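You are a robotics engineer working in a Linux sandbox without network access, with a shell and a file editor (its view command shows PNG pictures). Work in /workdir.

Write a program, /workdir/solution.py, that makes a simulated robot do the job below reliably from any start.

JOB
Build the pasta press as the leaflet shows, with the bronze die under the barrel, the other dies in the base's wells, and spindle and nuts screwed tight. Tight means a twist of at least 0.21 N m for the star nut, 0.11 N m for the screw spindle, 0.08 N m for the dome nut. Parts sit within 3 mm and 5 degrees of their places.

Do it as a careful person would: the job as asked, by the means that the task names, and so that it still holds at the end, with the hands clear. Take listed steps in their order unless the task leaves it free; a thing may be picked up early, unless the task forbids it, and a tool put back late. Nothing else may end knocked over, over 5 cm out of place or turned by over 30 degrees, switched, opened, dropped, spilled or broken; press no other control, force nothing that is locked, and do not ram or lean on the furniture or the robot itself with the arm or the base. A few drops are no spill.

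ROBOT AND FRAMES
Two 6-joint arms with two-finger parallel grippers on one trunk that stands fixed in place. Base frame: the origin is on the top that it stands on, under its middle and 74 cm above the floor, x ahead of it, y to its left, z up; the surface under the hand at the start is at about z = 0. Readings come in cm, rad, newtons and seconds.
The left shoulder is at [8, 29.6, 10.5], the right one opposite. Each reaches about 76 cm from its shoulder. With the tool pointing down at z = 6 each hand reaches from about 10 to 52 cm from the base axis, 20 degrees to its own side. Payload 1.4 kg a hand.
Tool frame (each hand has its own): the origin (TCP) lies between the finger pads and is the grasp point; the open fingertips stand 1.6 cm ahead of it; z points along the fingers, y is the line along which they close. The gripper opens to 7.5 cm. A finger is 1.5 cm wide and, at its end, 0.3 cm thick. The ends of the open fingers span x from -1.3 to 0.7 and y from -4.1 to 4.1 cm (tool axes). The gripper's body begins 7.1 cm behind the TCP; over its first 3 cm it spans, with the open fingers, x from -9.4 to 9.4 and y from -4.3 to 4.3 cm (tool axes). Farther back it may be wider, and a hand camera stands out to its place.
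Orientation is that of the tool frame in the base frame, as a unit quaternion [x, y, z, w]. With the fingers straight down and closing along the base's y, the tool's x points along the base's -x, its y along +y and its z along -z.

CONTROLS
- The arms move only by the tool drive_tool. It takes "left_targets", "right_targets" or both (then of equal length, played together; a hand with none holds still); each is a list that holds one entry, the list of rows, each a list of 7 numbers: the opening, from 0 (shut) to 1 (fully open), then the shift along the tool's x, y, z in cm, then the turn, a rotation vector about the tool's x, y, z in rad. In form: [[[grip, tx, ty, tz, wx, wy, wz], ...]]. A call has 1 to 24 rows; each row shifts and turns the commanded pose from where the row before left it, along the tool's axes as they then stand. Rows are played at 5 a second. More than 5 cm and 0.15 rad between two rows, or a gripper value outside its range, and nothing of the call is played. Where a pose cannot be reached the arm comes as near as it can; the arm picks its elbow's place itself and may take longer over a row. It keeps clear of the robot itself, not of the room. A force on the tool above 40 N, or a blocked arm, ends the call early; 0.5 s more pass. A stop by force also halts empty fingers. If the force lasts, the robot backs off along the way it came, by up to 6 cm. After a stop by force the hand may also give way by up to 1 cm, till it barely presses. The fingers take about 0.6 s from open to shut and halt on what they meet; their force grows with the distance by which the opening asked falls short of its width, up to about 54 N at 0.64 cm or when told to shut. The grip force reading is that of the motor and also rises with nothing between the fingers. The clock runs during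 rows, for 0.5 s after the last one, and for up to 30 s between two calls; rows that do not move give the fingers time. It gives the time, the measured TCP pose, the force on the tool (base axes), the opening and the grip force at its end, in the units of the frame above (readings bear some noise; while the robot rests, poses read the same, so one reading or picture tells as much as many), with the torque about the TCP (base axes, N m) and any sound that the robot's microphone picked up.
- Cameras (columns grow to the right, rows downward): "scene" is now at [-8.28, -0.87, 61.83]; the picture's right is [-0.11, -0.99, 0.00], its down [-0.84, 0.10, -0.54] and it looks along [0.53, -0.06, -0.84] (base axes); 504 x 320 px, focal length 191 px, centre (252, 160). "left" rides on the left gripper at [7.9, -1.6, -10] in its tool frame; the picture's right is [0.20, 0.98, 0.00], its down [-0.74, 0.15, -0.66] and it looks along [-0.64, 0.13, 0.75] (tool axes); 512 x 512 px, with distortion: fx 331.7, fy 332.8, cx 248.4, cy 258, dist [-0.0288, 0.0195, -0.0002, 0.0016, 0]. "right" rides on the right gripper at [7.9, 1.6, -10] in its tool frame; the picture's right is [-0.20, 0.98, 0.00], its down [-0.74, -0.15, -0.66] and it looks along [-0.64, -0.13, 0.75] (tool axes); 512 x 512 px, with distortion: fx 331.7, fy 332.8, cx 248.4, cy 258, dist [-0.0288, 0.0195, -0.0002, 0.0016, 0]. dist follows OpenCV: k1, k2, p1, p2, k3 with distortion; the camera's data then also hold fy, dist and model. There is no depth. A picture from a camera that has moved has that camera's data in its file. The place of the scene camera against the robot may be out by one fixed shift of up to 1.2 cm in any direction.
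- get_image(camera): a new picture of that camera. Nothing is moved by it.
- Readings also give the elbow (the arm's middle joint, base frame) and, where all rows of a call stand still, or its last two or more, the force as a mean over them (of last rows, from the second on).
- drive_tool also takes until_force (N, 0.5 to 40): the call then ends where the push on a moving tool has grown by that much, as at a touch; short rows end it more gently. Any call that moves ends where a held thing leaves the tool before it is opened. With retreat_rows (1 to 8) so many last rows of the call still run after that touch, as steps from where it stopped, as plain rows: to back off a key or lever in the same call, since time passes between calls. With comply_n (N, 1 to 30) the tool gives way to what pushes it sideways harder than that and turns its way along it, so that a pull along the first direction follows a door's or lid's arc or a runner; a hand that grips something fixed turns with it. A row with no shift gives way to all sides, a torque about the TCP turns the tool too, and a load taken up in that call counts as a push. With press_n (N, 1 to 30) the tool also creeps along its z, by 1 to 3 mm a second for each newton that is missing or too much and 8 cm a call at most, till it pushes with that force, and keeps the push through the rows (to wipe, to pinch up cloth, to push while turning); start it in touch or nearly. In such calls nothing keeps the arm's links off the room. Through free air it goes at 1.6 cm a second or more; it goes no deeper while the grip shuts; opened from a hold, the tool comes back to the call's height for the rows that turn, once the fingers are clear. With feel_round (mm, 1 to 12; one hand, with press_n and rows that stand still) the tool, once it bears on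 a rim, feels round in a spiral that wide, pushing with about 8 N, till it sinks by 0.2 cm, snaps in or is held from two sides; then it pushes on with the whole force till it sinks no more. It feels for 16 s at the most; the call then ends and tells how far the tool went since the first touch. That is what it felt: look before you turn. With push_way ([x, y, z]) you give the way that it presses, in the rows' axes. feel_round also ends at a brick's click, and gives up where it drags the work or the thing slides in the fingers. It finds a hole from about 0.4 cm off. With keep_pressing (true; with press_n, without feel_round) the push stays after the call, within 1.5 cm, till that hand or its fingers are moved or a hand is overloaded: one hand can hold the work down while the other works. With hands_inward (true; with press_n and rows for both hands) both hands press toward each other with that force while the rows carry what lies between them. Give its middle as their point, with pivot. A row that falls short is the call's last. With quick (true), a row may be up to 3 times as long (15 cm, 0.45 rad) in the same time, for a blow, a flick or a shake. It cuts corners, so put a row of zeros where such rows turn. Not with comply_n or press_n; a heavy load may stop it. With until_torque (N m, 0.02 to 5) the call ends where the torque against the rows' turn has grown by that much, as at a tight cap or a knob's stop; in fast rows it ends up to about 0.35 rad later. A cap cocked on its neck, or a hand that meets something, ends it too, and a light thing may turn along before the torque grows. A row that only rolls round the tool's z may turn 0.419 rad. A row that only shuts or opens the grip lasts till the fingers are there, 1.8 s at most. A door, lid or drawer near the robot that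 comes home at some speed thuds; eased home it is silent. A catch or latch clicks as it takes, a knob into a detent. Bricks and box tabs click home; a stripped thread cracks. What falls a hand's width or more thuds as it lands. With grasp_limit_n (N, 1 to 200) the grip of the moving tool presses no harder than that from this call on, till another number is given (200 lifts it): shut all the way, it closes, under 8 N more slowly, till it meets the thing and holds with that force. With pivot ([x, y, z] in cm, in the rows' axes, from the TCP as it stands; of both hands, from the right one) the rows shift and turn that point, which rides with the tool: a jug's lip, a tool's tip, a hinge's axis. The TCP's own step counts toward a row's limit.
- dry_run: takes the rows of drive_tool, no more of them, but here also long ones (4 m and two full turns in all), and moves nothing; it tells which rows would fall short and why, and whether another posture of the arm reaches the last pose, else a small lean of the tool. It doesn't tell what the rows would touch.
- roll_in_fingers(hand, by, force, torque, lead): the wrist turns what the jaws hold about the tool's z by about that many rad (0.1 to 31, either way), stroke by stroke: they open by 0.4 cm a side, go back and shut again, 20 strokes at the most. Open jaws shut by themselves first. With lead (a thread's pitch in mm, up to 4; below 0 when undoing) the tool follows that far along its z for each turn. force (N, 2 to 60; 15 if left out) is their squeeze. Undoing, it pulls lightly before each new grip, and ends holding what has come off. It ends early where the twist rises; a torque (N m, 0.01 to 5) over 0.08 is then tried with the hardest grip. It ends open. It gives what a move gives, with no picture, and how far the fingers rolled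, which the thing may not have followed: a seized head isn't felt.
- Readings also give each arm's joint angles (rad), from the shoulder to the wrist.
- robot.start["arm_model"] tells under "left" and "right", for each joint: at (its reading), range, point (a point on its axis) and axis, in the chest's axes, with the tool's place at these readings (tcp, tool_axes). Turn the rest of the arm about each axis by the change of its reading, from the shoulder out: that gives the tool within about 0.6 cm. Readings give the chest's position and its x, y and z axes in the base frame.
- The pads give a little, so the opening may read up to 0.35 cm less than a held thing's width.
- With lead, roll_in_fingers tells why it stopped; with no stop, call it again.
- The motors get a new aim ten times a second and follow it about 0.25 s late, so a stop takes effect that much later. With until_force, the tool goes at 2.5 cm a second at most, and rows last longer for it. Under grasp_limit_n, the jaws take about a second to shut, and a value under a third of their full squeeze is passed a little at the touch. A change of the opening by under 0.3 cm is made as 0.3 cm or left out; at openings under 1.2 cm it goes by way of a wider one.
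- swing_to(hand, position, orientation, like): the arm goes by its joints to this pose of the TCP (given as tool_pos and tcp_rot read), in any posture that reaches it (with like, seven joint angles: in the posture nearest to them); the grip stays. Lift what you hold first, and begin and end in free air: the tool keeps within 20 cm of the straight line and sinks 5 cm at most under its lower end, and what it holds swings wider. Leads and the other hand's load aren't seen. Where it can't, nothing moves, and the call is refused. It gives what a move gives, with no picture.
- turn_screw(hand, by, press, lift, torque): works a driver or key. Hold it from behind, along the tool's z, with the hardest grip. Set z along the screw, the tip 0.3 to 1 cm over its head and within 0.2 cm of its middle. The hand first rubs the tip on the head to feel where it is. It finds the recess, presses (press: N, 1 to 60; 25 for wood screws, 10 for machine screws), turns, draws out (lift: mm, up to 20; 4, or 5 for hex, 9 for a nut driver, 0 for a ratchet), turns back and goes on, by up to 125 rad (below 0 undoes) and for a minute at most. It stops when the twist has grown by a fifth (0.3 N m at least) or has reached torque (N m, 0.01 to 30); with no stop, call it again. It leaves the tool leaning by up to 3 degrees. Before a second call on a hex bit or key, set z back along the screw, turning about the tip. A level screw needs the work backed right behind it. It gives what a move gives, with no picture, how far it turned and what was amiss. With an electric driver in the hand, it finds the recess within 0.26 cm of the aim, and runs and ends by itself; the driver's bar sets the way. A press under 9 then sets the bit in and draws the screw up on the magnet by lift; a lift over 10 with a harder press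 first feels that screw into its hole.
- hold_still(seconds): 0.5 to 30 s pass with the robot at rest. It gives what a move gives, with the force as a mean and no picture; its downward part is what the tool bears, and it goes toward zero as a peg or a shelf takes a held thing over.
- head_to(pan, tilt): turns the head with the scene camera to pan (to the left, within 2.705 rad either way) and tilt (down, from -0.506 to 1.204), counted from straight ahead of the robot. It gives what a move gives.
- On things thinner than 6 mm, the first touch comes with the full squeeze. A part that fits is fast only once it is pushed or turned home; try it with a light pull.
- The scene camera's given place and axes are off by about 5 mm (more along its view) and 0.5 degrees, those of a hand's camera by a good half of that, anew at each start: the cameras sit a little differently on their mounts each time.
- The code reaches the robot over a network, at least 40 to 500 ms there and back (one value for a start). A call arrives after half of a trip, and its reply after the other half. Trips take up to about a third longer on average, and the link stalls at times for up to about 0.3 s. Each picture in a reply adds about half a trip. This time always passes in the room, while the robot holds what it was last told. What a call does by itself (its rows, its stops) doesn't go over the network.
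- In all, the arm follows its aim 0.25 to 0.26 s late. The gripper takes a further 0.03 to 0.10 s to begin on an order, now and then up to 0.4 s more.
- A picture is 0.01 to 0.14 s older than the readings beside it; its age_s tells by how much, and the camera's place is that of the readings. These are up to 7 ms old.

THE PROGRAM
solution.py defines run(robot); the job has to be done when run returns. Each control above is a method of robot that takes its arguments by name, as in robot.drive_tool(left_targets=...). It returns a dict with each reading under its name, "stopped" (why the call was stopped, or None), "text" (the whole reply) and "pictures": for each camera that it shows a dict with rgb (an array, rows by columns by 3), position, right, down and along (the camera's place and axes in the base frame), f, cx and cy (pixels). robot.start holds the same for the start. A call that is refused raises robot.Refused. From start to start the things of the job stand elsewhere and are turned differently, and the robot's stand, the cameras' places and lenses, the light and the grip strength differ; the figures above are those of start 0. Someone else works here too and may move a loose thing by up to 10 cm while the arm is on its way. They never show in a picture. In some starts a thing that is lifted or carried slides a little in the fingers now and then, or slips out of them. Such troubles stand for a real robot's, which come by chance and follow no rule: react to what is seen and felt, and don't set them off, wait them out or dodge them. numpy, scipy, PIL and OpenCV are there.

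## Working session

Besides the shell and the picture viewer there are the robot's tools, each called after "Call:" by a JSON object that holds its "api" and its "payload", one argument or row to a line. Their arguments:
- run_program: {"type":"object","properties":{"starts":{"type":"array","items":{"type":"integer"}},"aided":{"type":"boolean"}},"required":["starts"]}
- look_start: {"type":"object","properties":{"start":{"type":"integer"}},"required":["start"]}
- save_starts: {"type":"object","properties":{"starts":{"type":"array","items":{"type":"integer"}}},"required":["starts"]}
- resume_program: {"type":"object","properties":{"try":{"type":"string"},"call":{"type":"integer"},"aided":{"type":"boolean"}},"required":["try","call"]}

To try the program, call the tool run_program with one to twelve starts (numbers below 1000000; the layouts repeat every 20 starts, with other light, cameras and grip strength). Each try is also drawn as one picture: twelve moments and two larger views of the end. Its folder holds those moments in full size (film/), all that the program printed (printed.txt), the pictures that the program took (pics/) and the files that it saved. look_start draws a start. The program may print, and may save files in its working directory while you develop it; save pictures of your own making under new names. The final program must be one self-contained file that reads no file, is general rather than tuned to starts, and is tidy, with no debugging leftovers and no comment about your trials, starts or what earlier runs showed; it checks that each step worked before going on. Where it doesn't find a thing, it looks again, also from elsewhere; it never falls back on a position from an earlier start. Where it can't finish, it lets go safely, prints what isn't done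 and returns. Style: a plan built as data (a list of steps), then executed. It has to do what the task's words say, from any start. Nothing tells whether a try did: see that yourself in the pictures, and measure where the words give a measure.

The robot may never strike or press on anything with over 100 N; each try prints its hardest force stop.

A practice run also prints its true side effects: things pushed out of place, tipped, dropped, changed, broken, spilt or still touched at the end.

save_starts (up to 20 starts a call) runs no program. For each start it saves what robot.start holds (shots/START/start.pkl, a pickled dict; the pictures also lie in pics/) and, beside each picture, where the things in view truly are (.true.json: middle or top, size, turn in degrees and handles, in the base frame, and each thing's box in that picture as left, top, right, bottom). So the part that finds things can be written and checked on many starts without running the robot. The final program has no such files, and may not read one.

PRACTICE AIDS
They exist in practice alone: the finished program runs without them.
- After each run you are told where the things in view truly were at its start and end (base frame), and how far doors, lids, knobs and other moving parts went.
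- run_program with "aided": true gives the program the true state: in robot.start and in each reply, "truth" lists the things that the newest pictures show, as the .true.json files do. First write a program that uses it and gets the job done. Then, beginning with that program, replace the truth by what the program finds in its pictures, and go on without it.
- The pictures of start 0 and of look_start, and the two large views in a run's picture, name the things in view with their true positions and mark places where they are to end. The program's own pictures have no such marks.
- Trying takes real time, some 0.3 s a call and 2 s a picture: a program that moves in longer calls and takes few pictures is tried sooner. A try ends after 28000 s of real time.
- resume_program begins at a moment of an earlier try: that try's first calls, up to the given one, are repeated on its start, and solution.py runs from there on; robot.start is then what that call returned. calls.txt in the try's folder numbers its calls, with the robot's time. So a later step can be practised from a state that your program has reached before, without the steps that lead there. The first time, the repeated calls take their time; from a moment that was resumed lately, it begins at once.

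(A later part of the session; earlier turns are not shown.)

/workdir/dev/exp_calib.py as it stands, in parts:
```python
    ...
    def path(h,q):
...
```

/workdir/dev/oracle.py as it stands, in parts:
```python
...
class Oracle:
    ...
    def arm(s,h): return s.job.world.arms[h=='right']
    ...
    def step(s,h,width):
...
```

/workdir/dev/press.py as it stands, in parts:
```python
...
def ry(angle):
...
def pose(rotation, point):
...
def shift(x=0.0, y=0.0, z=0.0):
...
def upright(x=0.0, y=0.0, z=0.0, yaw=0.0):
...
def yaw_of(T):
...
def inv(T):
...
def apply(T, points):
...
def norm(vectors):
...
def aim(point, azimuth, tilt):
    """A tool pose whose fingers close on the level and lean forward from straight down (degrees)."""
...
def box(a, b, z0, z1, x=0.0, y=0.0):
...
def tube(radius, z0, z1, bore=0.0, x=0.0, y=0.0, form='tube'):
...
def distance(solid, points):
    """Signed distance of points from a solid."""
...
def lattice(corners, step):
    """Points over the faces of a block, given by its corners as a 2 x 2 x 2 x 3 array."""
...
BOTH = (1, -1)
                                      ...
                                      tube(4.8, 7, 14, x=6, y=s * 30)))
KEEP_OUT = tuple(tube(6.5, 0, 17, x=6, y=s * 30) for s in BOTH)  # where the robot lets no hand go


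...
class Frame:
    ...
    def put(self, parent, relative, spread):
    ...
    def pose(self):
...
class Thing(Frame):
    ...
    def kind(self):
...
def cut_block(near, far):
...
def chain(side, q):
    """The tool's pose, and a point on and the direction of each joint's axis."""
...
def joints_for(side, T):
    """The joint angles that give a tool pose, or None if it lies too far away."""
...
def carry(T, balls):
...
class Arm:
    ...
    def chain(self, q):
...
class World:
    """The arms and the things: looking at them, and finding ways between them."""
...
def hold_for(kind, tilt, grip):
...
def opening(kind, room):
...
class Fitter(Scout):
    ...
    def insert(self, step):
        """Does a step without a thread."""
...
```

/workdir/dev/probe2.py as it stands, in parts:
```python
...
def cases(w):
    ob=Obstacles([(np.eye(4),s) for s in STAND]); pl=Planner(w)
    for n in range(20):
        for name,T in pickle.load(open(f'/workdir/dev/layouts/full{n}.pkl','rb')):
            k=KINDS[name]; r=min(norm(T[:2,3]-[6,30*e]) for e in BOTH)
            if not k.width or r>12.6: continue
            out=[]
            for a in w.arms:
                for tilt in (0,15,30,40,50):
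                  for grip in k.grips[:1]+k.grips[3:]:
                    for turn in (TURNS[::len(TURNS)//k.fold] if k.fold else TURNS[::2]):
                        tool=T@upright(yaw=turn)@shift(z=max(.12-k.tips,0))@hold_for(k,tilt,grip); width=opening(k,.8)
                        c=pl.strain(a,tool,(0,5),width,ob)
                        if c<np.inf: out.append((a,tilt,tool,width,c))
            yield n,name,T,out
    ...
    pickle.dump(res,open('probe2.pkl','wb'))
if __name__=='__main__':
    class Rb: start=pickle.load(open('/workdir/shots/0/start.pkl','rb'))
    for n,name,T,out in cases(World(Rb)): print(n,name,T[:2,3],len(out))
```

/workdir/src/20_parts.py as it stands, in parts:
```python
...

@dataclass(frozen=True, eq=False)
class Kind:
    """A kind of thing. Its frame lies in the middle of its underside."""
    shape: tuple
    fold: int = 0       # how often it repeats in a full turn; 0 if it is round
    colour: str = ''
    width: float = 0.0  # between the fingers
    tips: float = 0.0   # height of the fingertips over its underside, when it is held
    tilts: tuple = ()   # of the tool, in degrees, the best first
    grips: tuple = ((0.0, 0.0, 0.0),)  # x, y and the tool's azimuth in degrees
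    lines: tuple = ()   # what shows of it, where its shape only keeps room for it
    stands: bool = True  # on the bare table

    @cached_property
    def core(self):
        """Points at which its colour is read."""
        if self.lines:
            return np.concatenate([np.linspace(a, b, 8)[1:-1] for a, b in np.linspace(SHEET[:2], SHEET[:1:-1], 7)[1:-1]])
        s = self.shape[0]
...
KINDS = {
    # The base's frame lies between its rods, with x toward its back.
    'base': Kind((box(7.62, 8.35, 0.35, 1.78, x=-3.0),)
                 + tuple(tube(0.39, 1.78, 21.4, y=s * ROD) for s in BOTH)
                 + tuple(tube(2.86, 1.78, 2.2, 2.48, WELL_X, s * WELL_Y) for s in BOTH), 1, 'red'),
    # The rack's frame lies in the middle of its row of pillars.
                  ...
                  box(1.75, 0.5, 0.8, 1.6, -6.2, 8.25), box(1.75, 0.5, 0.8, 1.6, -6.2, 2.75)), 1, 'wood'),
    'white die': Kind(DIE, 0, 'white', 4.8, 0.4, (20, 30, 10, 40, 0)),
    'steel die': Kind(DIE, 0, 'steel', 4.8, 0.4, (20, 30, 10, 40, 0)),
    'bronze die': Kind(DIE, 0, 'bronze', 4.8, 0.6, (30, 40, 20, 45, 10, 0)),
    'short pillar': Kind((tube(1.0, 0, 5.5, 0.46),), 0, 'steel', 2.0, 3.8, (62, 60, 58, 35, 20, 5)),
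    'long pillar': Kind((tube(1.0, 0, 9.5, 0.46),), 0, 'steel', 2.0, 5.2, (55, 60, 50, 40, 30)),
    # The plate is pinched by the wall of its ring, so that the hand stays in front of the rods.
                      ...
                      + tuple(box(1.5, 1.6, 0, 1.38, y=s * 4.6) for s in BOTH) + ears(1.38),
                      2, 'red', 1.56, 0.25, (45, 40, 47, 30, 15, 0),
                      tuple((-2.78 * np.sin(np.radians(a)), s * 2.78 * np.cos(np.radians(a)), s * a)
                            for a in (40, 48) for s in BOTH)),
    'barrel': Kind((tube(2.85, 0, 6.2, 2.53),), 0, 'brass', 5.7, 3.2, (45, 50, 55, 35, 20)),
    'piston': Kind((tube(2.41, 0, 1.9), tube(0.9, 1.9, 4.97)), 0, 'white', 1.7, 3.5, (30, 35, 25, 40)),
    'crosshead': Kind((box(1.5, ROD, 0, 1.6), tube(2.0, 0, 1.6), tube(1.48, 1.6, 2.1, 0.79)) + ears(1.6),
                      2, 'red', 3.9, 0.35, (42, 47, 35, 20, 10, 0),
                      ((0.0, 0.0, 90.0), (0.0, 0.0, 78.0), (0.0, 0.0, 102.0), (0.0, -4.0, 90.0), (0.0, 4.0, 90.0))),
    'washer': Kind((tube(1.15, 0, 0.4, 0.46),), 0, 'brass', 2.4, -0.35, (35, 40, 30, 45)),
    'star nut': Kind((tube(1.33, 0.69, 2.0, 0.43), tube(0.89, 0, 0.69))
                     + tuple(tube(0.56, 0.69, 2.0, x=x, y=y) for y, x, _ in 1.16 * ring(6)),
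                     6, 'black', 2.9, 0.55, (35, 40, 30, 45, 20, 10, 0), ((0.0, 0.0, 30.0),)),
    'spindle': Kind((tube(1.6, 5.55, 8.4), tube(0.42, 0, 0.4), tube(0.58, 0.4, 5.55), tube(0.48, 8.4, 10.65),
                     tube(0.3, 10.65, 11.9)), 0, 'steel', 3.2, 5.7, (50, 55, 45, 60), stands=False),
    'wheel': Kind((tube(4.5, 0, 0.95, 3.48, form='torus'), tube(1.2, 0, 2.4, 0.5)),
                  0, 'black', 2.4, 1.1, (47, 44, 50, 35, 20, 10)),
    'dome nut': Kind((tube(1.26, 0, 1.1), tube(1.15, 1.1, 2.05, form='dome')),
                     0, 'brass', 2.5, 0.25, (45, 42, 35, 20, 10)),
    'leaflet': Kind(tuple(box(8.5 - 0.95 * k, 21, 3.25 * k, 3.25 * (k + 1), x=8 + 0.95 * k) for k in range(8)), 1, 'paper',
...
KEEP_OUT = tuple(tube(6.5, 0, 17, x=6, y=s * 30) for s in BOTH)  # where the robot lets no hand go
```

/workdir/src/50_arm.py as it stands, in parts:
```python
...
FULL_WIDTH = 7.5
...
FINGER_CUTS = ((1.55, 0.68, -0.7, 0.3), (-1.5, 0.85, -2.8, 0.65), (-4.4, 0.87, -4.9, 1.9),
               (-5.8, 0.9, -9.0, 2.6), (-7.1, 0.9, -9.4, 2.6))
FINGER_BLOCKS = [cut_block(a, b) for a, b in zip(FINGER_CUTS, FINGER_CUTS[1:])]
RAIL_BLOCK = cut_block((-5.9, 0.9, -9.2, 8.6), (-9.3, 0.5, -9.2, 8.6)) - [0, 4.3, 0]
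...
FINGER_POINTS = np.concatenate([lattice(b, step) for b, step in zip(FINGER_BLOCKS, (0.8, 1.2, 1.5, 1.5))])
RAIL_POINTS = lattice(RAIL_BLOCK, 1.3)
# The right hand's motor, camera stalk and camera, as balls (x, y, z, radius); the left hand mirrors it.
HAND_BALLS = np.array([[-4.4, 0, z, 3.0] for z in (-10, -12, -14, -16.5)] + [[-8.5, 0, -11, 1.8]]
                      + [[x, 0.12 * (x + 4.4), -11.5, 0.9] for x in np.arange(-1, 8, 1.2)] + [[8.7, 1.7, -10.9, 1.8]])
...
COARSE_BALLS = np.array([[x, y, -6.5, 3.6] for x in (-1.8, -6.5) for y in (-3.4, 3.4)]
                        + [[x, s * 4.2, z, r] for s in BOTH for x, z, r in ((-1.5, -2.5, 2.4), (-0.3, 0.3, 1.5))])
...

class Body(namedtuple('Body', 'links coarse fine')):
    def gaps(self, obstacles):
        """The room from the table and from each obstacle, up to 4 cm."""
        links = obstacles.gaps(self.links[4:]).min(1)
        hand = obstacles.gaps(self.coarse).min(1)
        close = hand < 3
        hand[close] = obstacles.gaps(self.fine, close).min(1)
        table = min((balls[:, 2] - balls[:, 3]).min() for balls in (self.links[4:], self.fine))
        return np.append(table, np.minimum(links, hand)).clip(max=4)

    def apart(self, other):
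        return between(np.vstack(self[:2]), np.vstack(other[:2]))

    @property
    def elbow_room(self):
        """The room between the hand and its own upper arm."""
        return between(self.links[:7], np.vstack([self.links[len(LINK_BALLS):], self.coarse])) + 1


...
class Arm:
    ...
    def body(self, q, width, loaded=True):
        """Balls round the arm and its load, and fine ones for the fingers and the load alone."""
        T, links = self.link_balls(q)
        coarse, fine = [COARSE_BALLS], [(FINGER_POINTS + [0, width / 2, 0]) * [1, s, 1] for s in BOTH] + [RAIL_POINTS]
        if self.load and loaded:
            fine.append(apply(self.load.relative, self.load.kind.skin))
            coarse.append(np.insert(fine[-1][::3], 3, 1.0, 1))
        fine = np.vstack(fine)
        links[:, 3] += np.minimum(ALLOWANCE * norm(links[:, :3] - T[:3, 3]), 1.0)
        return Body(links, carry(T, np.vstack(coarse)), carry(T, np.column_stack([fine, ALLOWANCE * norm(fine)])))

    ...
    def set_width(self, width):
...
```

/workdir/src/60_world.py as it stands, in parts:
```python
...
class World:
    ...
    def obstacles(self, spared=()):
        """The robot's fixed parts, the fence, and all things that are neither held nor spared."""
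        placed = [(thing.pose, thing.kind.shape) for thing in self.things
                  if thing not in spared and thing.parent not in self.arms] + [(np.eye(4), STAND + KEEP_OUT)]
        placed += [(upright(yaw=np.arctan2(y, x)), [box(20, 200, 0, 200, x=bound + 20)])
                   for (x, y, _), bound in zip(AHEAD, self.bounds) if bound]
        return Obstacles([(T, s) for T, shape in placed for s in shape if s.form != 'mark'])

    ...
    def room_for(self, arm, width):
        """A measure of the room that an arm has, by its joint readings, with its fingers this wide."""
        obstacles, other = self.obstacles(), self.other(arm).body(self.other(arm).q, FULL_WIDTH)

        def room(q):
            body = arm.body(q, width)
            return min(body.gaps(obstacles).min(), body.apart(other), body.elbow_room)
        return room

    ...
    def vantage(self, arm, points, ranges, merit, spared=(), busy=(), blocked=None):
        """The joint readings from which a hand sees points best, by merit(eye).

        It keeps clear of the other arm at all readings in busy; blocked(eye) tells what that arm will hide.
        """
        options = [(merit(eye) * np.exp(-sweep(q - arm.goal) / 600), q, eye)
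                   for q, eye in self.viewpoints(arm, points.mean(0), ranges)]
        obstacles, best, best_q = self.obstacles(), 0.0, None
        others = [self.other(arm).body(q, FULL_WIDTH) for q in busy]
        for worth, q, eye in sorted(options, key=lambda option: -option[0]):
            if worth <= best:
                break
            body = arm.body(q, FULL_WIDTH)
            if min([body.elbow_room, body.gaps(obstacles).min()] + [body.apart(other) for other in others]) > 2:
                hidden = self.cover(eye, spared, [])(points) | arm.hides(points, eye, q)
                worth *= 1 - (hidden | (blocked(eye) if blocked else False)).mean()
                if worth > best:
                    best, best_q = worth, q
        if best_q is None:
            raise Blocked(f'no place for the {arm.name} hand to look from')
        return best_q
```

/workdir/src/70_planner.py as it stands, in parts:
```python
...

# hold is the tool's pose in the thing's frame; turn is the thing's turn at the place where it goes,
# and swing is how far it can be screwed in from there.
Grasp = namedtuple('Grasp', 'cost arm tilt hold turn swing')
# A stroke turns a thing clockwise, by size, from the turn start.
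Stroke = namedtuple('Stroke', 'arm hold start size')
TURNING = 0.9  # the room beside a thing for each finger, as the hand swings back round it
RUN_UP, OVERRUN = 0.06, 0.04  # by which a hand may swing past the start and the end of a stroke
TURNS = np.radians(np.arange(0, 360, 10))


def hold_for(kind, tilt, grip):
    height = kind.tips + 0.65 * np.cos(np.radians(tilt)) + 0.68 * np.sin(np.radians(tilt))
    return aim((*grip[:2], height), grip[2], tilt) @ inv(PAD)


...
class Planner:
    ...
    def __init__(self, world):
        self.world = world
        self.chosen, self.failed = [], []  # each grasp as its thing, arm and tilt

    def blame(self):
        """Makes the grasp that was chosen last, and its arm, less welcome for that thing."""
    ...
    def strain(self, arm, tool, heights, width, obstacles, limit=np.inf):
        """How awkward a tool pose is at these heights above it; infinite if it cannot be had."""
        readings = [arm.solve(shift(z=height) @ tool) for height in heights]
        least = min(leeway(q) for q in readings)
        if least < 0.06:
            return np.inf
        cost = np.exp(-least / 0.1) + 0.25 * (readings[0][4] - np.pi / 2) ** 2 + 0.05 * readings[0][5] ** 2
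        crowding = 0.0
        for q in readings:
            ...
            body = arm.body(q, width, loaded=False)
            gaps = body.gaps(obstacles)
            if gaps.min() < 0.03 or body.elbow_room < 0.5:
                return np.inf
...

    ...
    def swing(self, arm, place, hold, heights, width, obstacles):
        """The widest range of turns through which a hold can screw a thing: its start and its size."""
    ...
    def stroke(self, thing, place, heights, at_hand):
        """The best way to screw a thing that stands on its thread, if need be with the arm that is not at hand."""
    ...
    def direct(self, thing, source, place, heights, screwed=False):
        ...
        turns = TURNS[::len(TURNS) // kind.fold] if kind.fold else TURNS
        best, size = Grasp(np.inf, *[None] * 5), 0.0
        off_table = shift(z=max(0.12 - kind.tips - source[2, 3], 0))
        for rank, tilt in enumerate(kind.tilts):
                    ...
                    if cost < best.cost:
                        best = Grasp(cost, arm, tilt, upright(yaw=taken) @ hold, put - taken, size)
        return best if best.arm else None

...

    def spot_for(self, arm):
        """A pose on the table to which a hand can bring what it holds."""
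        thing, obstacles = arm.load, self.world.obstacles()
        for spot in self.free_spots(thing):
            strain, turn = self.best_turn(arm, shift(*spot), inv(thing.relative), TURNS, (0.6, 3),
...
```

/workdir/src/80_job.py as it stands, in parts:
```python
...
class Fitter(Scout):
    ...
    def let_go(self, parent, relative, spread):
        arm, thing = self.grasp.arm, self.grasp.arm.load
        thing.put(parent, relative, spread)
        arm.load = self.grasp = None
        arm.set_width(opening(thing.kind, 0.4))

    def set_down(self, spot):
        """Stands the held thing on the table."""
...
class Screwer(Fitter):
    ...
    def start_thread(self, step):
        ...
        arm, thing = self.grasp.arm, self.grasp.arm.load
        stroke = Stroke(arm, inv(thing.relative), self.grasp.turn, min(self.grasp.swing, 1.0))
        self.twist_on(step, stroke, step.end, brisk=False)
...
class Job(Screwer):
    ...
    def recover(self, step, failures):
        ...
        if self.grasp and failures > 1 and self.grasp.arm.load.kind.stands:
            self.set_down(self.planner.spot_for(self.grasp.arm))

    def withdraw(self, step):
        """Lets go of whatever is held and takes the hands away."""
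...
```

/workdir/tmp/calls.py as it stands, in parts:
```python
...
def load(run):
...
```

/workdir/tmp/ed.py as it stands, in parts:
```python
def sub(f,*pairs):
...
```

```bash
cd /workdir/tmp; cat > foot7.py <<'E'
from foot3 import *
hull=lattice(cut_block(FINGER_CUTS[0],FINGER_CUTS[3]),.5)
def pts(d,wd,h):
    F=np.vstack([FINGER_POINTS]+([hull] if h else []))
    fine=np.vstack([(F+[0,wd/2,0])*[1,s,1] for s in BOTH]+[RAIL_POINTS]); fine=carry(d['T'],np.insert(fine,3,0,1))
    return np.vstack([fine,carry(d['T'],HAND_BALLS*[1,-1 if d['name']=='left' else 1,1,1])])
B=[d for d in D if not d['body']]; print(len(B),B[0]['oq'])
for d in B:
    b=pts(d,7.5,1); Rm=rz(d['side']*d['oq'][0]); d['b']=np.column_stack([(b[:,:3]-d['p'])@Rm*[1,d['side'],1],b[:,3]])
def gap(x,d): return distance(box(x[0],x[1],6,x[2],x=x[3],y=x[4]),d['b'][:,:3])-d['b'][:,3]
r=least_squares(lambda x:[gap(x,d).min()-1 for d in B],[4,4,14,1,0],loss='cauchy',f_scale=.3); print(r.x,np.median(np.abs(r.fun)))
for d,f in sorted(zip(B,r.fun),key=lambda t:t[1]):
    k=np.argmin(gap(r.x,d)); b=d['b']; g=distance(tube(4.8,7,14),b[:,:3])-b[:,3]
    print('%.1f'%f,d['name'][0],int(d['own']),d['short'],b[k].round(1),'tube %.1f'%g.min(),(d['T'][:3,3]-d['p']).round(1))
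E
python3 foot7.py
```

```text
73 [-0.71 -0.58  1.76  1.27  1.45 -0.15]
[  3.17  47.06  10.95  -0.47 -42.4 ] 0.23246338541697942
-0.8 l 0 0.6 [-2.3  4.8 11.1  0. ] tube 0.1 [ 5.7  5.1 12. ]
-0.7 r 0 1.0 [-2.3  4.9 11.1  0. ] tube 0.2 [ 5.7 -5.6 12. ]
-0.6 r 0 0.9 [-1.6  5.  10.9  0. ] tube 0.1 [ 5.5 -8.2  9. ]
-0.5 l 0 1.1 [3.1 4.4 6.  0. ] tube 0.8 [13.1 -1.   1. ]
-0.5 r 0 0.4 [2.8 5.1 9.4 0. ] tube 0.9 [13.3 -1.6  4. ]
-0.4 l 0 0.6 [-2.3  5.2 10.8  0. ] tube 0.7 [6.5 5.6 9. ]
-0.4 r 0 0.9 [-1.4  5.2 10.8  0. ] tube 0.4 [ 7.2 -5.2  9. ]
-0.4 l 0 1.0 [ 3.   5.2 10.9  0. ] tube 0.7 [10.8  1.9  7. ]
-0.4 r 0 0.6 [ 2.   5.3 10.9  0. ] tube 0.5 [10.2 -3.   7. ]
-0.4 l 0 0.5 [-3.5  5.3 10.8  0. ] tube 1.2 [5.7 6.3 9. ]
-0.4 r 0 1.0 [-2.9  5.2 11.3  0. ] tube 0.9 [ 5.3 -7.3 12. ]
-0.3 l 0 0.5 [ 0.3  5.3 11.2  0. ] tube -0.4 [8.3 6.4 9. ]
-0.3 r 0 0.7 [ 3.1  5.2 11.2  0. ] tube 0.6 [11.6 -1.4  7. ]
-0.3 l 0 0.4 [2.8 5.3 7.3 0. ] tube 1.1 [11.2  5.4  1. ]
-0.3 l 0 0.4 [ 3.2  5.1 11.   0. ] tube 0.5 [11.4 -0.2  7. ]
-0.3 r 0 1.1 [-4.2  5.1 10.8  0. ] tube 1.6 [ 4.3 -6.9  9. ]
-0.3 l 0 0.5 [ 3.1  5.2 11.2  0. ] tube 0.5 [11.1  3.1  7. ]
-0.3 l 0 0.6 [-1.6  5.4 10.9  0. ] tube 0.8 [7.2 4.7 9. ]
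-0.2 r 0 0.5 [ 1.   5.4 11.   0. ] tube -0.2 [ 9.  -7.2  7. ]
-0.2 l 0 0.4 [ 3.1  5.3 10.9  0. ] tube 0.6 [11.9  3.5  4. ]
-0.2 l 0 0.5 [ 3.2  5.3 11.1  0. ] tube 0.7 [10.1  2.7 12. ]
-0.2 l 0 0.7 [ 3.   5.3 11.3  0. ] tube 0.5 [10.   6.1  7. ]
-0.1 l 0 0.7 [ 0.8  5.5 10.7  0. ] tube 0.4 [9.4 2.4 7. ]
-0.1 l 0 1.3 [ 3.6  4.4 10.9  0. ] tube 0.9 [14.3  0.2  7. ]
-0.1 r 0 1.1 [ 2.2  5.6 11.1  0. ] tube 0.2 [ 8.8 -6.8  7. ]
-0.1 r 0 0.6 [ 3.   5.5 10.9  0. ] tube 0.7 [10.7 -4.5  7. ]
-0.1 r 0 0.8 [ 1.   5.5 11.4  0. ] tube 0.3 [ 8.4 -5.  12. ]
-0.0 l 0 1.2 [3.2 5.5 9.3 0. ] tube 1.4 [12.   5.5  1. ]
-0.0 r 0 0.7 [ 3.1  5.5 10.8  0. ] tube 1.5 [12.  -4.1  4. ]
-0.0 r 0 0.4 [3.2 5.5 8.6 0. ] tube 1.5 [13.3 -1.2  4. ]
-0.0 r 0 1.3 [ 2.8  5.6 11.2  0. ] tube 0.6 [10.4 -4.4  9. ]
-0.0 l 0 0.7 [ 3.2  5.5 10.7  0. ] tube 1.5 [12.2  3.6  4. ]
-0.0 r 0 1.2 [ 3.2  5.4 11.2  0. ] tube 1.0 [12.2 -0.6  4. ]
-0.0 r 0 1.1 [-1.9  5.6 11.2  0. ] tube 0.0 [ 5.9 -9.4  9. ]
0.0 l 0 0.4 [-4.6  4.8 11.3  0. ] tube 1.7 [ 3.7  6.4 12. ]
0.0 l 0 1.0 [ 0.4  5.7 10.9  0. ] tube 0.7 [9.2 4.  7. ]
0.0 r 0 1.2 [ 3.3  4.4 11.7  0. ] tube -0.0 [13.1 -1.9  9. ]
0.0 r 0 0.8 [ 3.2  5.5 11.2  0. ] tube 1.3 [11.5 -5.6  4. ]
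0.0 r 0 1.2 [ 2.8  5.7 11.   0. ] tube 1.0 [11.  -5.2  4. ]
0.0 l 0 0.4 [-0.3  5.7 10.9  0. ] tube 0.5 [7.4 7.3 9. ]
0.0 l 0 0.8 [ 3.4  5.4 10.1  0. ] tube 1.5 [12.3  3.4  1. ]
0.0 r 0 1.2 [ 1.2  5.6 11.3  0. ] tube -0.1 [ 7.8 -6.6 12. ]
0.1 r 0 0.5 [ 0.6  5.7 11.2  0. ] tube 0.0 [11.2 -5.6  4. ]
0.1 l 0 1.1 [ 3.5  5.5 11.   0. ] tube 1.6 [12.5  3.8  1. ]
0.1 r 0 0.4 [ 3.5  5.3 11.4  0. ] tube 0.6 [12.3 -1.6  4. ]
0.1 r 0 0.9 [3.3 5.6 9.  0. ] tube 1.7 [12.4 -3.6  1. ]
0.1 l 0 0.6 [-3.5  5.7 11.4  0. ] tube 1.6 [ 5.2  8.1 12. ]
0.1 r 0 0.7 [ 3.1  5.7 11.   0. ] tube 1.5 [11.8 -4.6  2. ]
0.1 r 0 0.9 [ 2.8  5.8 10.8  0. ] tube 1.5 [13.7 -2.6  7. ]
0.1 l 0 0.8 [ 3.3  5.6 11.3  0. ] tube 1.6 [11.4  7.8  2. ]
0.2 r 0 0.4 [-3.3  5.7 11.4  0. ] tube 1.7 [ 5.5 -7.6 12. ]
0.2 r 0 0.4 [ 3.7  5.4 10.1  0. ] tube 1.3 [12.3  1.5  4. ]
0.2 r 0 0.4 [ 1.5  5.8 11.   0. ] tube 1.2 [10.  -7.3  4. ]
0.2 l 0 1.1 [ 2.9  5.8 11.   0. ] tube 1.6 [12.5  4.   1. ]
0.2 r 0 1.3 [ 3.   5.8 10.5  0. ] tube 1.8 [11.9 -8.   1. ]
0.3 r 0 1.0 [2.7 5.9 8.4 0. ] tube 1.4 [11.5 -6.1  2. ]
0.3 r 0 0.4 [ 2.4  5.8 11.5  0. ] tube 1.2 [10. -3. 12.]
0.4 l 0 1.0 [ 3.8  5.5 10.6  0. ] tube 1.7 [12.8  2.   1. ]
0.4 l 0 1.1 [-3.9  6.  11.2  0. ] tube 1.2 [ 4.3 11.3  9. ]
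0.4 l 0 1.0 [ 1.   6.1 11.1  0. ] tube 1.3 [11.1  4.7  1. ]
0.5 l 0 0.9 [-1.3  6.2  7.7  0. ] tube 1.4 [10.5  7.5  2. ]
0.5 l 0 0.9 [3.9 5.6 8.1 0. ] tube 1.8 [12.9 -0.2  2. ]
0.5 r 0 0.4 [ 4.1  5.2 10.8  0. ] tube 1.2 [12.2  2.1  4. ]
0.5 r 0 0.8 [-3.3  6.2 11.3  0. ] tube 1.6 [  4.2 -11.    9. ]
0.6 r 0 0.8 [-3.1  6.2 10.7  0. ] tube 1.5 [  4.7 -13.    2. ]
0.6 l 0 0.4 [-4.   6.2  9.7  0. ] tube 1.6 [ 5.6 12.2  1. ]
1.0 r 0 0.6 [ 3.9  5.1 12.5  0. ] tube 0.0 [10.9 -3.9 12. ]
1.1 l 0 1.1 [-4.   6.6 11.7  0. ] tube 2.0 [5.9 8.2 9. ]
1.3 r 0 0.6 [-4.4  6.7 11.7  0. ] tube 2.3 [ 6.3 -9.7  9. ]
1.3 l 0 0.9 [-3.8  6.9 11.5  0. ] tube 2.2 [ 4.4 11.  12. ]
1.4 l 0 0.6 [-4.1  6.9 11.5  0. ] tube 2.3 [ 6.7 10.7  9. ]
1.5 l 0 1.2 [ 4.1  3.4 13.1  0. ] tube -0.1 [11.2 -0.6 12. ]
2.7 r 0 1.3 [-4.3  8.2 11.7  0. ] tube 3.5 [  5.4 -12.1  12. ]
```

```bash
cd /workdir/tmp; cat > foot8.py <<'E'
from foot3 import *
# own arm: what is near
for d in D:
    if not d['own']: continue
    side=d['side']; q=d['q']; T,P,_=chain(side,q)
    fine=np.vstack([(FINGER_POINTS+[0,3.75,0])*[1,s,1] for s in BOTH]+[RAIL_POINTS]); b=np.vstack([carry(T,np.insert(fine,3,0,1)),carry(T,HAND_BALLS*[1,side,1,1])])
    g0=(distance(box(3.7,10.1,0,6.6),b[:,:3]-d['p'])-b[:,3]).min()
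    if g0<.7: continue
    L=(b[:,:3]-d['p'])@rz(side*q[0]); g1=distance(box(3.3,5,6,11,x=-.3),L)-b[:,3]
    U=(L-[2,0,10.5])@ry(q[1]); g2=distance(box(3.3,3.3,-3.3,29),U)-b[:,3]; k=np.argmin(g2)
    print(d['name'][0],'base %.1f link1 %.1f upper %.1f'%(g0,g1.min(),g2.min()),(U[k]*[1,side,1]).round(1),b[k,3],apply(inv(T),b[k,:3]).round(1),q.round(1),(T[:3,3]-d['p']).round(1))
E
python3 foot8.py
```

```text
l base 1.0 link1 2.4 upper 0.8 [ 1.4  0.1 -4.1] 0.0 [ 0.9 -6.3 -7.1] [-0.6 -0.6  2.7  0.9  1.4 -1. ] [9.3 7.6 1. ]
r base 2.3 link1 3.6 upper 1.0 [ 4.2 -1.  -3.7] 0.0 [ 0.9  4.7 -2.2] [ 0.8 -0.5  2.4  1.2  1.6 -0.9] [10.4  6.2  7. ]
l base 2.9 link1 2.1 upper -0.4 [ 2.8 -2.3 -2.9] 0.0 [ 0.9  5.  -7.1] [ 0.4 -0.8  2.6  1.   1.8  0.8] [11.5 -3.6  4. ]
r base 1.9 link1 3.7 upper 0.1 [ 4.3 -4.9  8.4] 1.8 [  8.7   1.7 -10.9] [ 0.6 -0.5  2.4  1.3  1.6 -0.5] [9.3 3.6 9. ]
l base 2.6 link1 0.3 upper -0.4 [3.2 4.7 0.5] 1.8 [  8.7  -1.7 -10.9] [-0.6 -0.3  2.5  0.9  1.6  0.2] [11.5  6.1  1. ]
r base 0.9 link1 3.2 upper 0.3 [ 3.6 -2.7 -3.1] 0.0 [ 0.8  4.3 -0.9] [-1.2 -0.6  2.4  1.3  1.6 -1.1] [  0.5 -11.6   9. ]
l base 2.6 link1 3.6 upper 0.2 [ 3.5 -2.  -3.2] 0.0 [ 0.9 -6.4 -5.8] [ 0.6 -0.5  2.5  1.1  1.4 -1.4] [11.9 -5.9  4. ]
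r base 0.8 link1 6.3 upper 3.1 [ 6.3  1.7 -3.8] 0.0 [ 0.9 -6.3 -5.8] [-1.7 -0.4  2.5  1.   1.7  1.3] [ -0.7 -16.    4. ]
l base 3.4 link1 5.4 upper 0.3 [5.4 1.  6. ] 1.8 [  8.7  -1.7 -10.9] [-0.9 -0.3  2.3  1.2  1.6 -0.1] [ 9.  10.7  7. ]
r base 6.0 link1 3.4 upper 0.2 [ 3.9 -5.2  4.3] 1.8 [  8.7   1.7 -10.9] [-0.1 -0.6  2.4  1.1  1.5 -0.6] [12.3 -2.6  7. ]
r base 3.1 link1 3.3 upper 0.5 [ 3.5  1.  -3.7] 0.0 [ 0.8  4.3 -0.9] [-0.7 -0.7  2.4  1.3  1.4 -0.8] [ 7.7 -7.9  9. ]
l base 2.5 link1 2.6 upper -0.8 [4.3 3.6 3.2] 1.8 [  8.7  -1.7 -10.9] [ 1.3 -0.3  2.4  1.   1.6  0.1] [  3.1 -13.    4. ]
r base 3.9 link1 1.8 upper -0.1 [ 2.8  3.2 -3.2] 0.0 [ 0.9  5.3 -3.7] [ 0.  -0.8  2.5  1.2  1.3 -0.8] [11.5  1.6  7. ]
r base 8.7 link1 6.5 upper -0.2 [ 4.9 -1.3  7.4] 1.8 [  8.7   1.7 -10.9] [-0.1 -0.7  2.3  1.2  1.5 -0.3] [12.4 -1.1 12. ]
r base 1.6 link1 2.7 upper 1.0 [ 4.1  0.6 -3.9] 0.0 [ 0.5 -4.3 -9.3] [ 0.5 -0.6  2.7  0.9  1.9  1.2] [11.8  5.3  1. ]
l base 3.8 link1 3.1 upper 0.5 [ 3.8  0.9 -3.2] 0.0 [ 0.9 -6.1 -5.3] [-0.  -0.5  2.5  1.1  1.6 -0.7] [11.5  3.5  4. ]
r base 4.0 link1 2.6 upper -0.1 [ 3.2  2.7 -2.7] 0.0 [ 0.9  4.7 -2.2] [-0.8 -0.8  2.4  1.3  1.3 -0.9] [ 8.6 -6.9  9. ]
l base 3.2 link1 3.8 upper 0.8 [ 4.   1.1 -3.7] 0.0 [ 0.8  4.3 -0.3] [ 0.3 -0.5  2.3  1.3  1.6  0.8] [ 9.3 -6.7  9. ]
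r base 3.8 link1 1.7 upper -0.0 [ 3.3  1.9 -3.3] 0.0 [ 0.9  6.3 -5.8] [ 0.  -0.6  2.6  1.   1.4 -0.8] [12.5 -0.8  4. ]
```

```bash
cd /workdir/tmp; cat > foot9.py <<'E'
from looks import *
class Rb: start=pickle.load(open('/workdir/shots/0/start.pkl','rb'))
w=World(Rb)
hull=np.vstack([FINGER_POINTS,lattice(cut_block(FINGER_CUTS[0],FINGER_CUTS[3]),1.2)])
def guard(side,q):
    turn=pose(rz(side*q[0]),(6,-30*side,0))
    return ((shift(6,-30*side),box(3.5,10.1,0,6.5)),(turn,box(3.1,5,6,10.9,x=-.3)),(turn@pose(ry(q[1]),(2,0,10.5)),box(3.3,3.3,-3.3,29)))
def leave(side,T,q,width,oq):
    fine=np.vstack([(hull+[0,width/2,0])*[1,s,1] for s in BOTH]+[RAIL_POINTS]); b=np.vstack([carry(T,np.insert(fine,3,0,1)),carry(T,HAND_BALLS*[1,side,1,1])])
    return [min((distance(s,apply(inv(P),b[:,:3]))-b[:,3]).min() for P,s in guard(side,q)+guard(-side,oq)),(b[:,2]-b[:,3]).min()]
if __name__=='__main__':
  rest=joints_for(1,aim((22,-42,26),-30,40))
  for n in range(20):
    for name,T in pickle.load(open(f'/workdir/dev/layouts/full{n}.pkl','rb')):
        k=KINDS[name]; r=min(norm(T[:2,3]-[6,30*e]) for e in BOTH)
        if not k.width or r>12.6: continue
        res={}
        for side in BOTH:
            for tilt in (-20,-10,0,10,20,30,40,47):
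              for grip in k.grips[:1]+k.grips[3:]:
                for turn in (TURNS[::len(TURNS)//k.fold] if k.fold else TURNS):
                    tool=T@upright(yaw=turn)@hold_for(k,tilt,grip); Ts=[shift(z=z)@tool for z in (0,4)]; qs=[joints_for(side,t) for t in Ts]
                    if min(map(leeway,qs))<.06: continue
                    for tag,oq in (('rest',rest),('ahead',rest*[0,1.5,1,1,1,1])):
                        g=np.min([leave(side,t,q,opening(k,.6),oq) for t,q in zip(Ts,qs)],0)
                        if g[1]>.1: key=('own' if side*T[1,3]<0 else 'other',tag); res[key]=max(res.get(key,(-9,)),(round(g[0],1),tilt,round(np.degrees(yaw_of(tool@pose(DOWN,ORIGIN))))))
        print(n,name,T[:2,3],{k:(float(v[0]),*v[1:]) for k,v in res.items() if k!=('own','ahead')},flush=True)
E
python3 foot9.py
```

```text
0 steel die [15.  25.2] {('other', 'rest'): (1.9, 47, 142), ('other', 'ahead'): (1.9, 47, 142), ('own', 'rest'): (1.6, -10, 12)}
2 crosshead [14.8 24.3] {('other', 'rest'): (1.1, 47, 90), ('other', 'ahead'): (1.1, 47, 90), ('own', 'rest'): (0.4, 0, -90)}
2 dome nut [ 14.12 -24.52] {('own', 'rest'): (0.4, 0, 3), ('other', 'rest'): (1.9, 47, -147), ('other', 'ahead'): (1.6, 47, -137)}
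3 piston [ 15.3 -26.6] {('own', 'rest'): (1.8, -20, -26), ('other', 'rest'): (2.7, 47, -136), ('other', 'ahead'): (0.9, 47, -136)}
5 piston [ 14.8 -25.9] {('own', 'rest'): (1.8, -20, -17), ('other', 'rest'): (2.9, 47, -137), ('other', 'ahead'): (1.2, 47, -137)}
8 crosshead [14.9 24.5] {('other', 'rest'): (0.8, 47, 87), ('other', 'ahead'): (0.8, 47, 87), ('own', 'rest'): (0.5, 0, -93)}
9 dome nut [ 16.66 -30.99] {('own', 'rest'): (0.9, 0, -40), ('other', 'rest'): (0.8, 47, -120), ('other', 'ahead'): (0.1, 47, -120)}
10 piston [ 16.3 -23. ] {('own', 'rest'): (4.0, -10, -11), ('other', 'rest'): (4.6, 47, -141), ('other', 'ahead'): (4.2, 47, -131)}
11 steel die [15.  23.6] {('other', 'rest'): (2.2, 47, 147), ('other', 'ahead'): (2.2, 47, 147), ('own', 'rest'): (2.3, -10, 7)}
13 piston [ 16.8 -23.6] {('own', 'rest'): (4.3, -10, -16), ('other', 'rest'): (5.0, 47, -136), ('other', 'ahead'): (5.1, -20, 44)}
13 star nut [14.4 37.2] {('own', 'rest'): (1.2, -10, -24)}
14 crosshead [16.6 24.3] {('other', 'rest'): (2.2, 47, 85), ('other', 'ahead'): (2.2, 47, 85), ('own', 'rest'): (2.0, 10, -95)}
17 star nut [18.3 29.4] {('other', 'rest'): (2.2, 47, 106), ('other', 'ahead'): (1.2, 47, 106), ('own', 'rest'): (3.6, -10, 46)}
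17 dome nut [ 13.55 -27.02] {('own', 'rest'): (-0.5, 0, -11), ('other', 'rest'): (1.2, 47, -141), ('other', 'ahead'): (0.4, 47, -141)}
18 piston [ 15.  -24.4] {('own', 'rest'): (2.5, -20, -14), ('other', 'rest'): (3.2, 47, -134), ('other', 'ahead'): (2.6, 47, -134)}
```

```bash
cd /workdir; cat tmp/ed.py; python3 - <<'E'
import sys; sys.path.insert(0,'/workdir/tmp'); from ed import *
sub('20_parts', '''KEEP_OUT = tuple(tube(6.5, 0, 17, x=6, y=s * 30) for s in BOTH)  # where the robot lets no hand go
''', '''# The robot keeps the hands out of these boxes round an arm's foot, shoulder and upper arm.
GUARDS = (box(3.5, 10.1, 0, 6.5), box(3.1, 5.0, 6, 10.9, x=-0.3), box(3.3, 3.3, -3.3, 29))
''')
E
grep -n "opening(\|kind.width\|\.grips\|\.tilts" src/*.py dev/oracle.py
```

```text
def sub(f,*pairs):
    p='/workdir/src/'+f; s=open(p).read()
    for a,b in zip(pairs[::2],pairs[1::2]):
        assert s.count(a)==1,(f,a,s.count(a)); s=s.replace(a,b)
    open(p,'w').write(s)
def cut(f,a,b,new):
    p='/workdir/src/'+f; s=open(p).read(); assert s.count(a)==1,(f,a,s.count(a)); i=s.index(a); j=s.index(b,i) if b else len(s)
    open(p,'w').write(s[:i]+new+s[j:])
src/70_planner.py:25:def opening(kind, room):
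src/70_planner.py:26:    return min(FULL_WIDTH, kind.width + 2 * room)
src/70_planner.py:79:                hold = hold_for(kind, tilt, kind.grips[0])
src/70_planner.py:80:                strokes.append(Stroke(arm, hold, *self.swing(arm, place, hold, heights, opening(kind, TURNING), obstacles)))
src/70_planner.py:92:        for rank, tilt in enumerate(kind.tilts):
src/70_planner.py:94:                for grip in kind.grips:
src/70_planner.py:96:                    cost = 0.12 * rank + 0.6 * abs(grip[1]) * (kind.width > 3)
src/70_planner.py:100:                                                       opening(kind, 0.8), obstacles)
src/70_planner.py:105:                        put, size = self.swing(arm, place, hold, heights, opening(kind, 0.4), obstacles)
src/70_planner.py:109:                                                     opening(kind, 0.4), obstacles)
src/70_planner.py:154:                                          opening(thing.kind, 0.4), obstacles)
src/80_job.py:39:        arm, heights, width = grasp.arm, (0, lift_for(thing)), opening(thing.kind, 0.8)
src/80_job.py:58:        if abs(arm.width - thing.kind.width) > 0.6:
src/80_job.py:75:        arm.set_width(opening(thing.kind, 0.4))
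src/80_job.py:270:        arm.follow(path, [opening(KINDS[step.part], TURNING) / FULL_WIDTH] * len(path), quick=True)
src/80_job.py:327:            if abs(arm.width - thing.kind.width) > 0.7:
src/80_job.py:346:        self.go(stroke.arm, busy[0], busy, opening(thing.kind, TURNING))
src/80_job.py:348:        stroke.arm.set_width(opening(thing.kind, TURNING))
src/80_job.py:385:            if arm.width < thing.kind.width - 0.7:
dev/oracle.py:39:        if s.held[h] and width>s.held[h][0].kind.width: s.drop(h)
dev/oracle.py:44:                if o.kind.width and abs(l[2]-(hold_for(o.kind,40,o.kind.grips[0])@PAD)[2,3])<.6 and any(norm(l[:2]-np.array(g[:2])*k)<.7 for g in o.kind.grips for k in BOTH) and s.w[h]>o.kind.width-.2: s.held[h]=[o,inv(T)@o.T]; break
dev/oracle.py:47:            o,rel=s.held[h]; s.w[h]=o.kind.width-.05; st=PLAN[s.k]; M=inv(s.seat())@T@rel; z=M[2,3]Traceback (most recent call last):
  File "<stdin>", line 2, in <module>
  File "/workdir/tmp/ed.py", line 2, in sub
    p='/workdir/src/'+f; s=open(p).read()
                           ~~~~^^^
FileNotFoundError: [Errno 2] No such file or directory: '/workdir/src/20_parts'
```

```bash
cd /workdir; python3 - <<'E'
import sys; sys.path.insert(0,'/workdir/tmp'); from ed import *
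sub('20_parts.py', '''KEEP_OUT = tuple(tube(6.5, 0, 17, x=6, y=s * 30) for s in BOTH)  # where the robot lets no hand go
''', '''# The robot keeps the hands out of these boxes round an arm's foot, shoulder and upper arm.
GUARDS = (box(3.5, 10.1, 0, 6.5), box(3.1, 5.0, 6, 10.9, x=-0.3), box(3.3, 3.3, -3.3, 29))
''',
'''@dataclass(frozen=True, eq=False)
class Kind:''', '''# The width between the fingers, their place on the thing, and the tool's azimuth in degrees.
Grip = namedtuple('Grip', 'width x y azimuth', defaults=(0.0, 0.0, 0.0))


@dataclass(frozen=True, eq=False)
class Kind:''',
'''    width: float = 0.0  # between the fingers
''', '''    grips: tuple = ()
''',
'''    grips: tuple = ((0.0, 0.0, 0.0),)  # x, y and the tool's azimuth in degrees
''', '''    spare: tuple = ()   # grips that serve only to move it about the table
''',
"'white', 4.8, 0.4", "'white', (Grip(4.8),), 0.4",
"'steel', 4.8, 0.4", "'steel', (Grip(4.8),), 0.4",
"'bronze', 4.8, 0.6", "'bronze', (Grip(4.8),), 0.6",
"'steel', 2.0, 3.8", "'steel', (Grip(2.0),), 3.8",
"'steel', 2.0, 5.2", "'steel', (Grip(2.0),), 5.2",
'''                      2, 'red', 1.56, 0.25, (45, 40, 47, 30, 15, 0),
                      tuple((-2.78 * np.sin(np.radians(a)), s * 2.78 * np.cos(np.radians(a)), s * a)
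                            for a in (40, 48) for s in BOTH)),
''', '''                      2, 'red', tuple(Grip(1.56, -2.78 * np.sin(np.radians(a)), s * 2.78 * np.cos(np.radians(a)), s * a)
                                      for a in (40, 48) for s in BOTH), 0.25, (45, 40, 47, 30, 15, 0)),
''',
"'brass', 5.7, 3.2", "'brass', (Grip(5.7),), 3.2",
"'white', 1.7, 3.5", "'white', (Grip(1.7),), 3.5",
'''                      2, 'red', 3.9, 0.35, (42, 47, 35, 20, 10, 0),
                      ((0.0, 0.0, 90.0), (0.0, 0.0, 78.0), (0.0, 0.0, 102.0), (0.0, -4.0, 90.0), (0.0, 4.0, 90.0))),
''', '''                      2, 'red', tuple(Grip(3.9, azimuth=a) for a in (90, 78, 102)), 0.35, (42, 47, 35, 20, 10, 0),
                      tuple(Grip(3.0, 0, y, 90) for y in (-3.5, 3.5, -5.2, 5.2))),
''',
"'brass', 2.4, -0.35", "'brass', (Grip(2.4),), -0.35",
"'black', 2.9, 0.55, (35, 40, 30, 45, 20, 10, 0), ((0.0, 0.0, 30.0),)),", "'black', (Grip(2.9, azimuth=30),), 0.55, (35, 40, 30, 45, 20, 10, 0)),",
"'steel', 3.2, 5.7", "'steel', (Grip(3.2),), 5.7",
"'black', 2.4, 1.1", "'black', (Grip(2.4),), 1.1",
"'brass', 2.5, 0.25", "'brass', (Grip(2.5),), 0.25")
sub('50_arm.py', '''RAIL_POINTS = lattice(RAIL_BLOCK, 1.3)
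''', '''HULL_POINTS = np.vstack([lattice(cut_block(FINGER_CUTS[0], FINGER_CUTS[3]), 1.2), lattice(FINGER_BLOCKS[3], 1.5)])
RAIL_POINTS = lattice(RAIL_BLOCK, 1.3)
''',
'''class Body(namedtuple''', '''def jaws(finger, width):
    """The points of a finger, for both fingers at an opening, and those of their rail."""
    return [(finger + [0, width / 2, 0]) * [1, s, 1] for s in BOTH] + [RAIL_POINTS]


def guard_room(side, q, width, other_q):
    """How far a hand, as read, is from where the robot stops it at the root of the nearer arm."""
    T = chain(side, q)[0]
    near, root = (side, q) if side * T[1, 3] < 0 else (-side, other_q)
    foot = shift(6, -30 * near)
    if norm((T - foot)[:2, 3]) > 24:
        return 4.0
    shoulder = foot @ upright(yaw=near * root[0])
    balls = carry(T, np.vstack([np.insert(np.vstack(jaws(HULL_POINTS, width)), 3, 0, 1), HAND_BALLS * [1, side, 1, 1]]))
    return min((distance(guard, apply(inv(frame), balls[:, :3])) - balls[:, 3]).min() - 0.4
               for frame, guard in zip((foot, shoulder, shoulder @ pose(ry(root[1]), (2, 0, 10.5))), GUARDS))


class Body(namedtuple''',
"[COARSE_BALLS], [(FINGER_POINTS + [0, width / 2, 0]) * [1, s, 1] for s in BOTH] + [RAIL_POINTS]", "[COARSE_BALLS], jaws(FINGER_POINTS, width)")
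sub('60_world.py', 'STAND + KEEP_OUT', 'STAND',
'''        obstacles, other = self.obstacles(), self.other(arm).body(self.other(arm).q, FULL_WIDTH)

        def room(q):
            body = arm.body(q, width)
            return min(body.gaps(obstacles).min(), body.apart(other), body.elbow_room)
''', '''        obstacles, other_q = self.obstacles(), self.other(arm).q
        other = self.other(arm).body(other_q, FULL_WIDTH)

        def room(q):
            body = arm.body(q, width)
            return min(body.gaps(obstacles).min(), body.apart(other), body.elbow_room, guard_room(arm.side, q, width, other_q))
''',
'''        obstacles, best, best_q = self.obstacles(), 0.0, None
''', '''        obstacles, best, best_q, other_q = self.obstacles(), 0.0, None, self.other(arm).q
''',
'''            if min([body.elbow_room, body.gaps(obstacles).min()] + [body.apart(other) for other in others]) > 2:
''', '''            if min(body.elbow_room, guard_room(arm.side, q, FULL_WIDTH, other_q), *body.gaps(obstacles),
                   *(body.apart(other) for other in others)) > 2:
''')
sub('70_planner.py',
'''# hold is the tool's pose in the thing's frame; turn is the thing's turn at the place where it goes,
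# and swing is how far it can be screwed in from there.
Grasp = namedtuple('Grasp', 'cost arm tilt hold turn swing')''', '''# hold is the tool's pose in the thing's frame; turn is the thing's turn at the place where it goes,
# and swing is how far it can be screwed in from there.
Grasp = namedtuple('Grasp', 'cost arm tilt width hold turn swing')''',
'''TURNS = np.radians(np.arange(0, 360, 10))
''', '''TURNS = np.radians(np.arange(0, 360, 10))
TABLE_TILTS = (30, 40, 47, 20, 10, 0, -10)  # for a thing that only moves about the table
''',
"aim((*grip[:2], height), grip[2], tilt)", "aim((grip.x, grip.y, height), grip.azimuth, tilt)",
'''def opening(kind, room):
    return min(FULL_WIDTH, kind.width + 2 * room)''', '''def opening(grip, room):
    return min(FULL_WIDTH, grip.width + 2 * room)''',
'''            gaps = body.gaps(obstacles)
''', '''            gaps = np.append(body.gaps(obstacles), guard_room(arm.side, q, width, self.world.other(arm).rest) - self.shyness)
''',
'''        self.chosen, self.failed = [], []  # each grasp as its thing, arm and tilt
''', '''        self.chosen, self.failed = [], []  # each grasp as its thing, arm and tilt
        self.shyness = 0.0                 # the further room that is kept from the arms' roots
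''',
'''                hold = hold_for(kind, tilt, kind.grips[0])
                strokes.append(Stroke(arm, hold, *self.swing(arm, place, hold, heights, opening(kind, TURNING), obstacles)))
''', '''                hold = hold_for(kind, tilt, kind.grips[0])
                width = opening(kind.grips[0], TURNING)
                strokes.append(Stroke(arm, hold, width, *self.swing(arm, place, hold, heights, width, obstacles)))
''',
"Stroke = namedtuple('Stroke', 'arm hold start size')", "Stroke = namedtuple('Stroke', 'arm hold opening start size')",
'''        best, size = Grasp(np.inf, *[None] * 5), 0.0
''', '''        best, size = Grasp(np.inf, *[None] * 6), 0.0
        tilts, grips = (TABLE_TILTS, kind.grips + kind.spare) if place[2, 3] < 0.5 else (kind.tilts, kind.grips)
''',
"enumerate(kind.tilts)", "enumerate(tilts)", "for grip in kind.grips:", "for grip in grips:",
"0.6 * abs(grip[1]) * (kind.width > 3)", "0.1 * abs(grip.y) * (grip in kind.spare)",
"opening(kind, 0.8), obstacles)", "opening(grip, 0.8), obstacles)",
"heights, opening(kind, 0.4), obstacles)\n                        cost += 1.5", "heights, opening(grip, 0.4), obstacles)\n                        cost += 1.5",
"                                                     opening(kind, 0.4), obstacles)", "                                                     opening(grip, 0.4), obstacles)",
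"Grasp(cost, arm, tilt, upright", "Grasp(cost, arm, tilt, grip.width, upright",
'''    def spot_for(self, arm):
        """A pose on the table to which a hand can bring what it holds."""
        thing, obstacles = arm.load, self.world.obstacles()
''', '''    def spot_for(self, grasp):
        """A pose on the table to which a hand can bring what it holds."""
        arm, thing, obstacles = grasp.arm, grasp.arm.load, self.world.obstacles()
''', "opening(thing.kind, 0.4), obstacles)", "opening(grasp, 0.4), obstacles)")
sub('80_job.py', "opening(thing.kind, 0.8)", "opening(grasp, 0.8)", "abs(arm.width - thing.kind.width) > 0.6", "abs(arm.width - grasp.width) > 0.6",
'''        arm, thing = self.grasp.arm, self.grasp.arm.load
        thing.put(parent, relative, spread)
        arm.load = self.grasp = None
        arm.set_width(opening(thing.kind, 0.4))''', '''        arm, width = self.grasp.arm, opening(self.grasp, 0.4)
        arm.load.put(parent, relative, spread)
        arm.load = self.grasp = None
        arm.set_width(width)''',
"[opening(KINDS[step.part], TURNING) / FULL_WIDTH]", "[stroke.opening / FULL_WIDTH]",
"abs(arm.width - thing.kind.width) > 0.7", "abs(arm.width - thing.kind.grips[0].width) > 0.7",
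"busy, opening(thing.kind, TURNING))", "busy, stroke.opening)", "set_width(opening(thing.kind, TURNING))", "set_width(stroke.opening)",
"if arm.width < thing.kind.width - 0.7:", "if arm.width < self.grasp.width - 0.7:",
"Stroke(arm, inv(thing.relative), self.grasp.turn,", "Stroke(arm, inv(thing.relative), 0.0, self.grasp.turn,",
'''            self.set_down(self.planner.spot_for(self.grasp.arm))

    def withdraw''', '''            self.set_down(self.planner.spot_for(self.grasp))

    def withdraw''', "self.planner.spot_for(self.grasp.arm)", "self.planner.spot_for(self.grasp)")
E
sed -i 's/s.held\[h\]\[0\].kind.width: s.drop/s.held[h][2]: s.drop/; s/if o.kind.width and abs/if o.kind.grips and abs/; s/and any(norm(l\[:2\]-np.array(g\[:2\])\*k)<.7 for g in o.kind.grips for k in BOTH) and s.w\[h\]>o.kind.width-.2: s.held\[h\]=\[o,inv(T)@o.T\]; break/and (g:=[g for g in o.kind.grips+o.kind.spare for k in BOTH if norm(l[:2]-np.array(g[1:3])*k)<.7]) and s.w[h]>g[0].width-.2: s.held[h]=[o,inv(T)@o.T,g[0].width]; break/; s/o,rel=s.held\[h\]; s.w\[h\]=o.kind.width-.05/o,rel,wd=s.held[h]; s.w[h]=wd-.05/' dev/oracle.py; sed -i '/KEEP_OUT/d' dev/plans.py; python3 build.py; cd dev; (python3 plans.py "range(0,20,2)" "[]" & python3 plans.py "range(1,20,2)" "[]"; wait)
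```

```text
0 1:r40 2.3
1 10:r47 0.4 13:l35 1.4 14:l30 2.2
3 7:l40 1.8 17:l45 1.1
2 10:r47 0.8 13:l35 1.0 14:l0 1.2S 17:l45 1.4
5 7:l40 1.7 13:l35 1.0 14:l35 1.2
4 7:l30 1.0 10:r42 0.2 13:l35 1.1 14:l35 1.2
7 17:l45 1.2
9 7:l30 0.8 10:l30 0.4S 13:l35 1.3 14:l10 0.8S 17:r0 1.1S
11 1:r40 2.1
13 7:l30 0.9 13:l35 1.1 14:l-10 1.3S 17:l45 1.2
15 7:l30 0.9 10:r42 0.1 13:l35 1.2 14:l10 0.8S
6 13:l40 1.1 14:l-10 2.1S
17 13:l35 1.4 14:l0 1.0S 17:l45 2.7
19 7:l30 0.9 10:r42 0.2
8 7:l30 0.8 10:r47 1.0 13:l40 1.0 14:l30 2.0
10 7:l30 0.8 10:r47 0.3 13:l40 1.1 14:l35 1.3
12 7:l35 1.0 13:l35 1.1 14:l35 1.4 17:l45 1.3
14 10:r47 0.5
16 10:r42 0.1 17:l45 1.1
18 7:l30 1.3 13:l35 1.0 14:l10 0.8S
```

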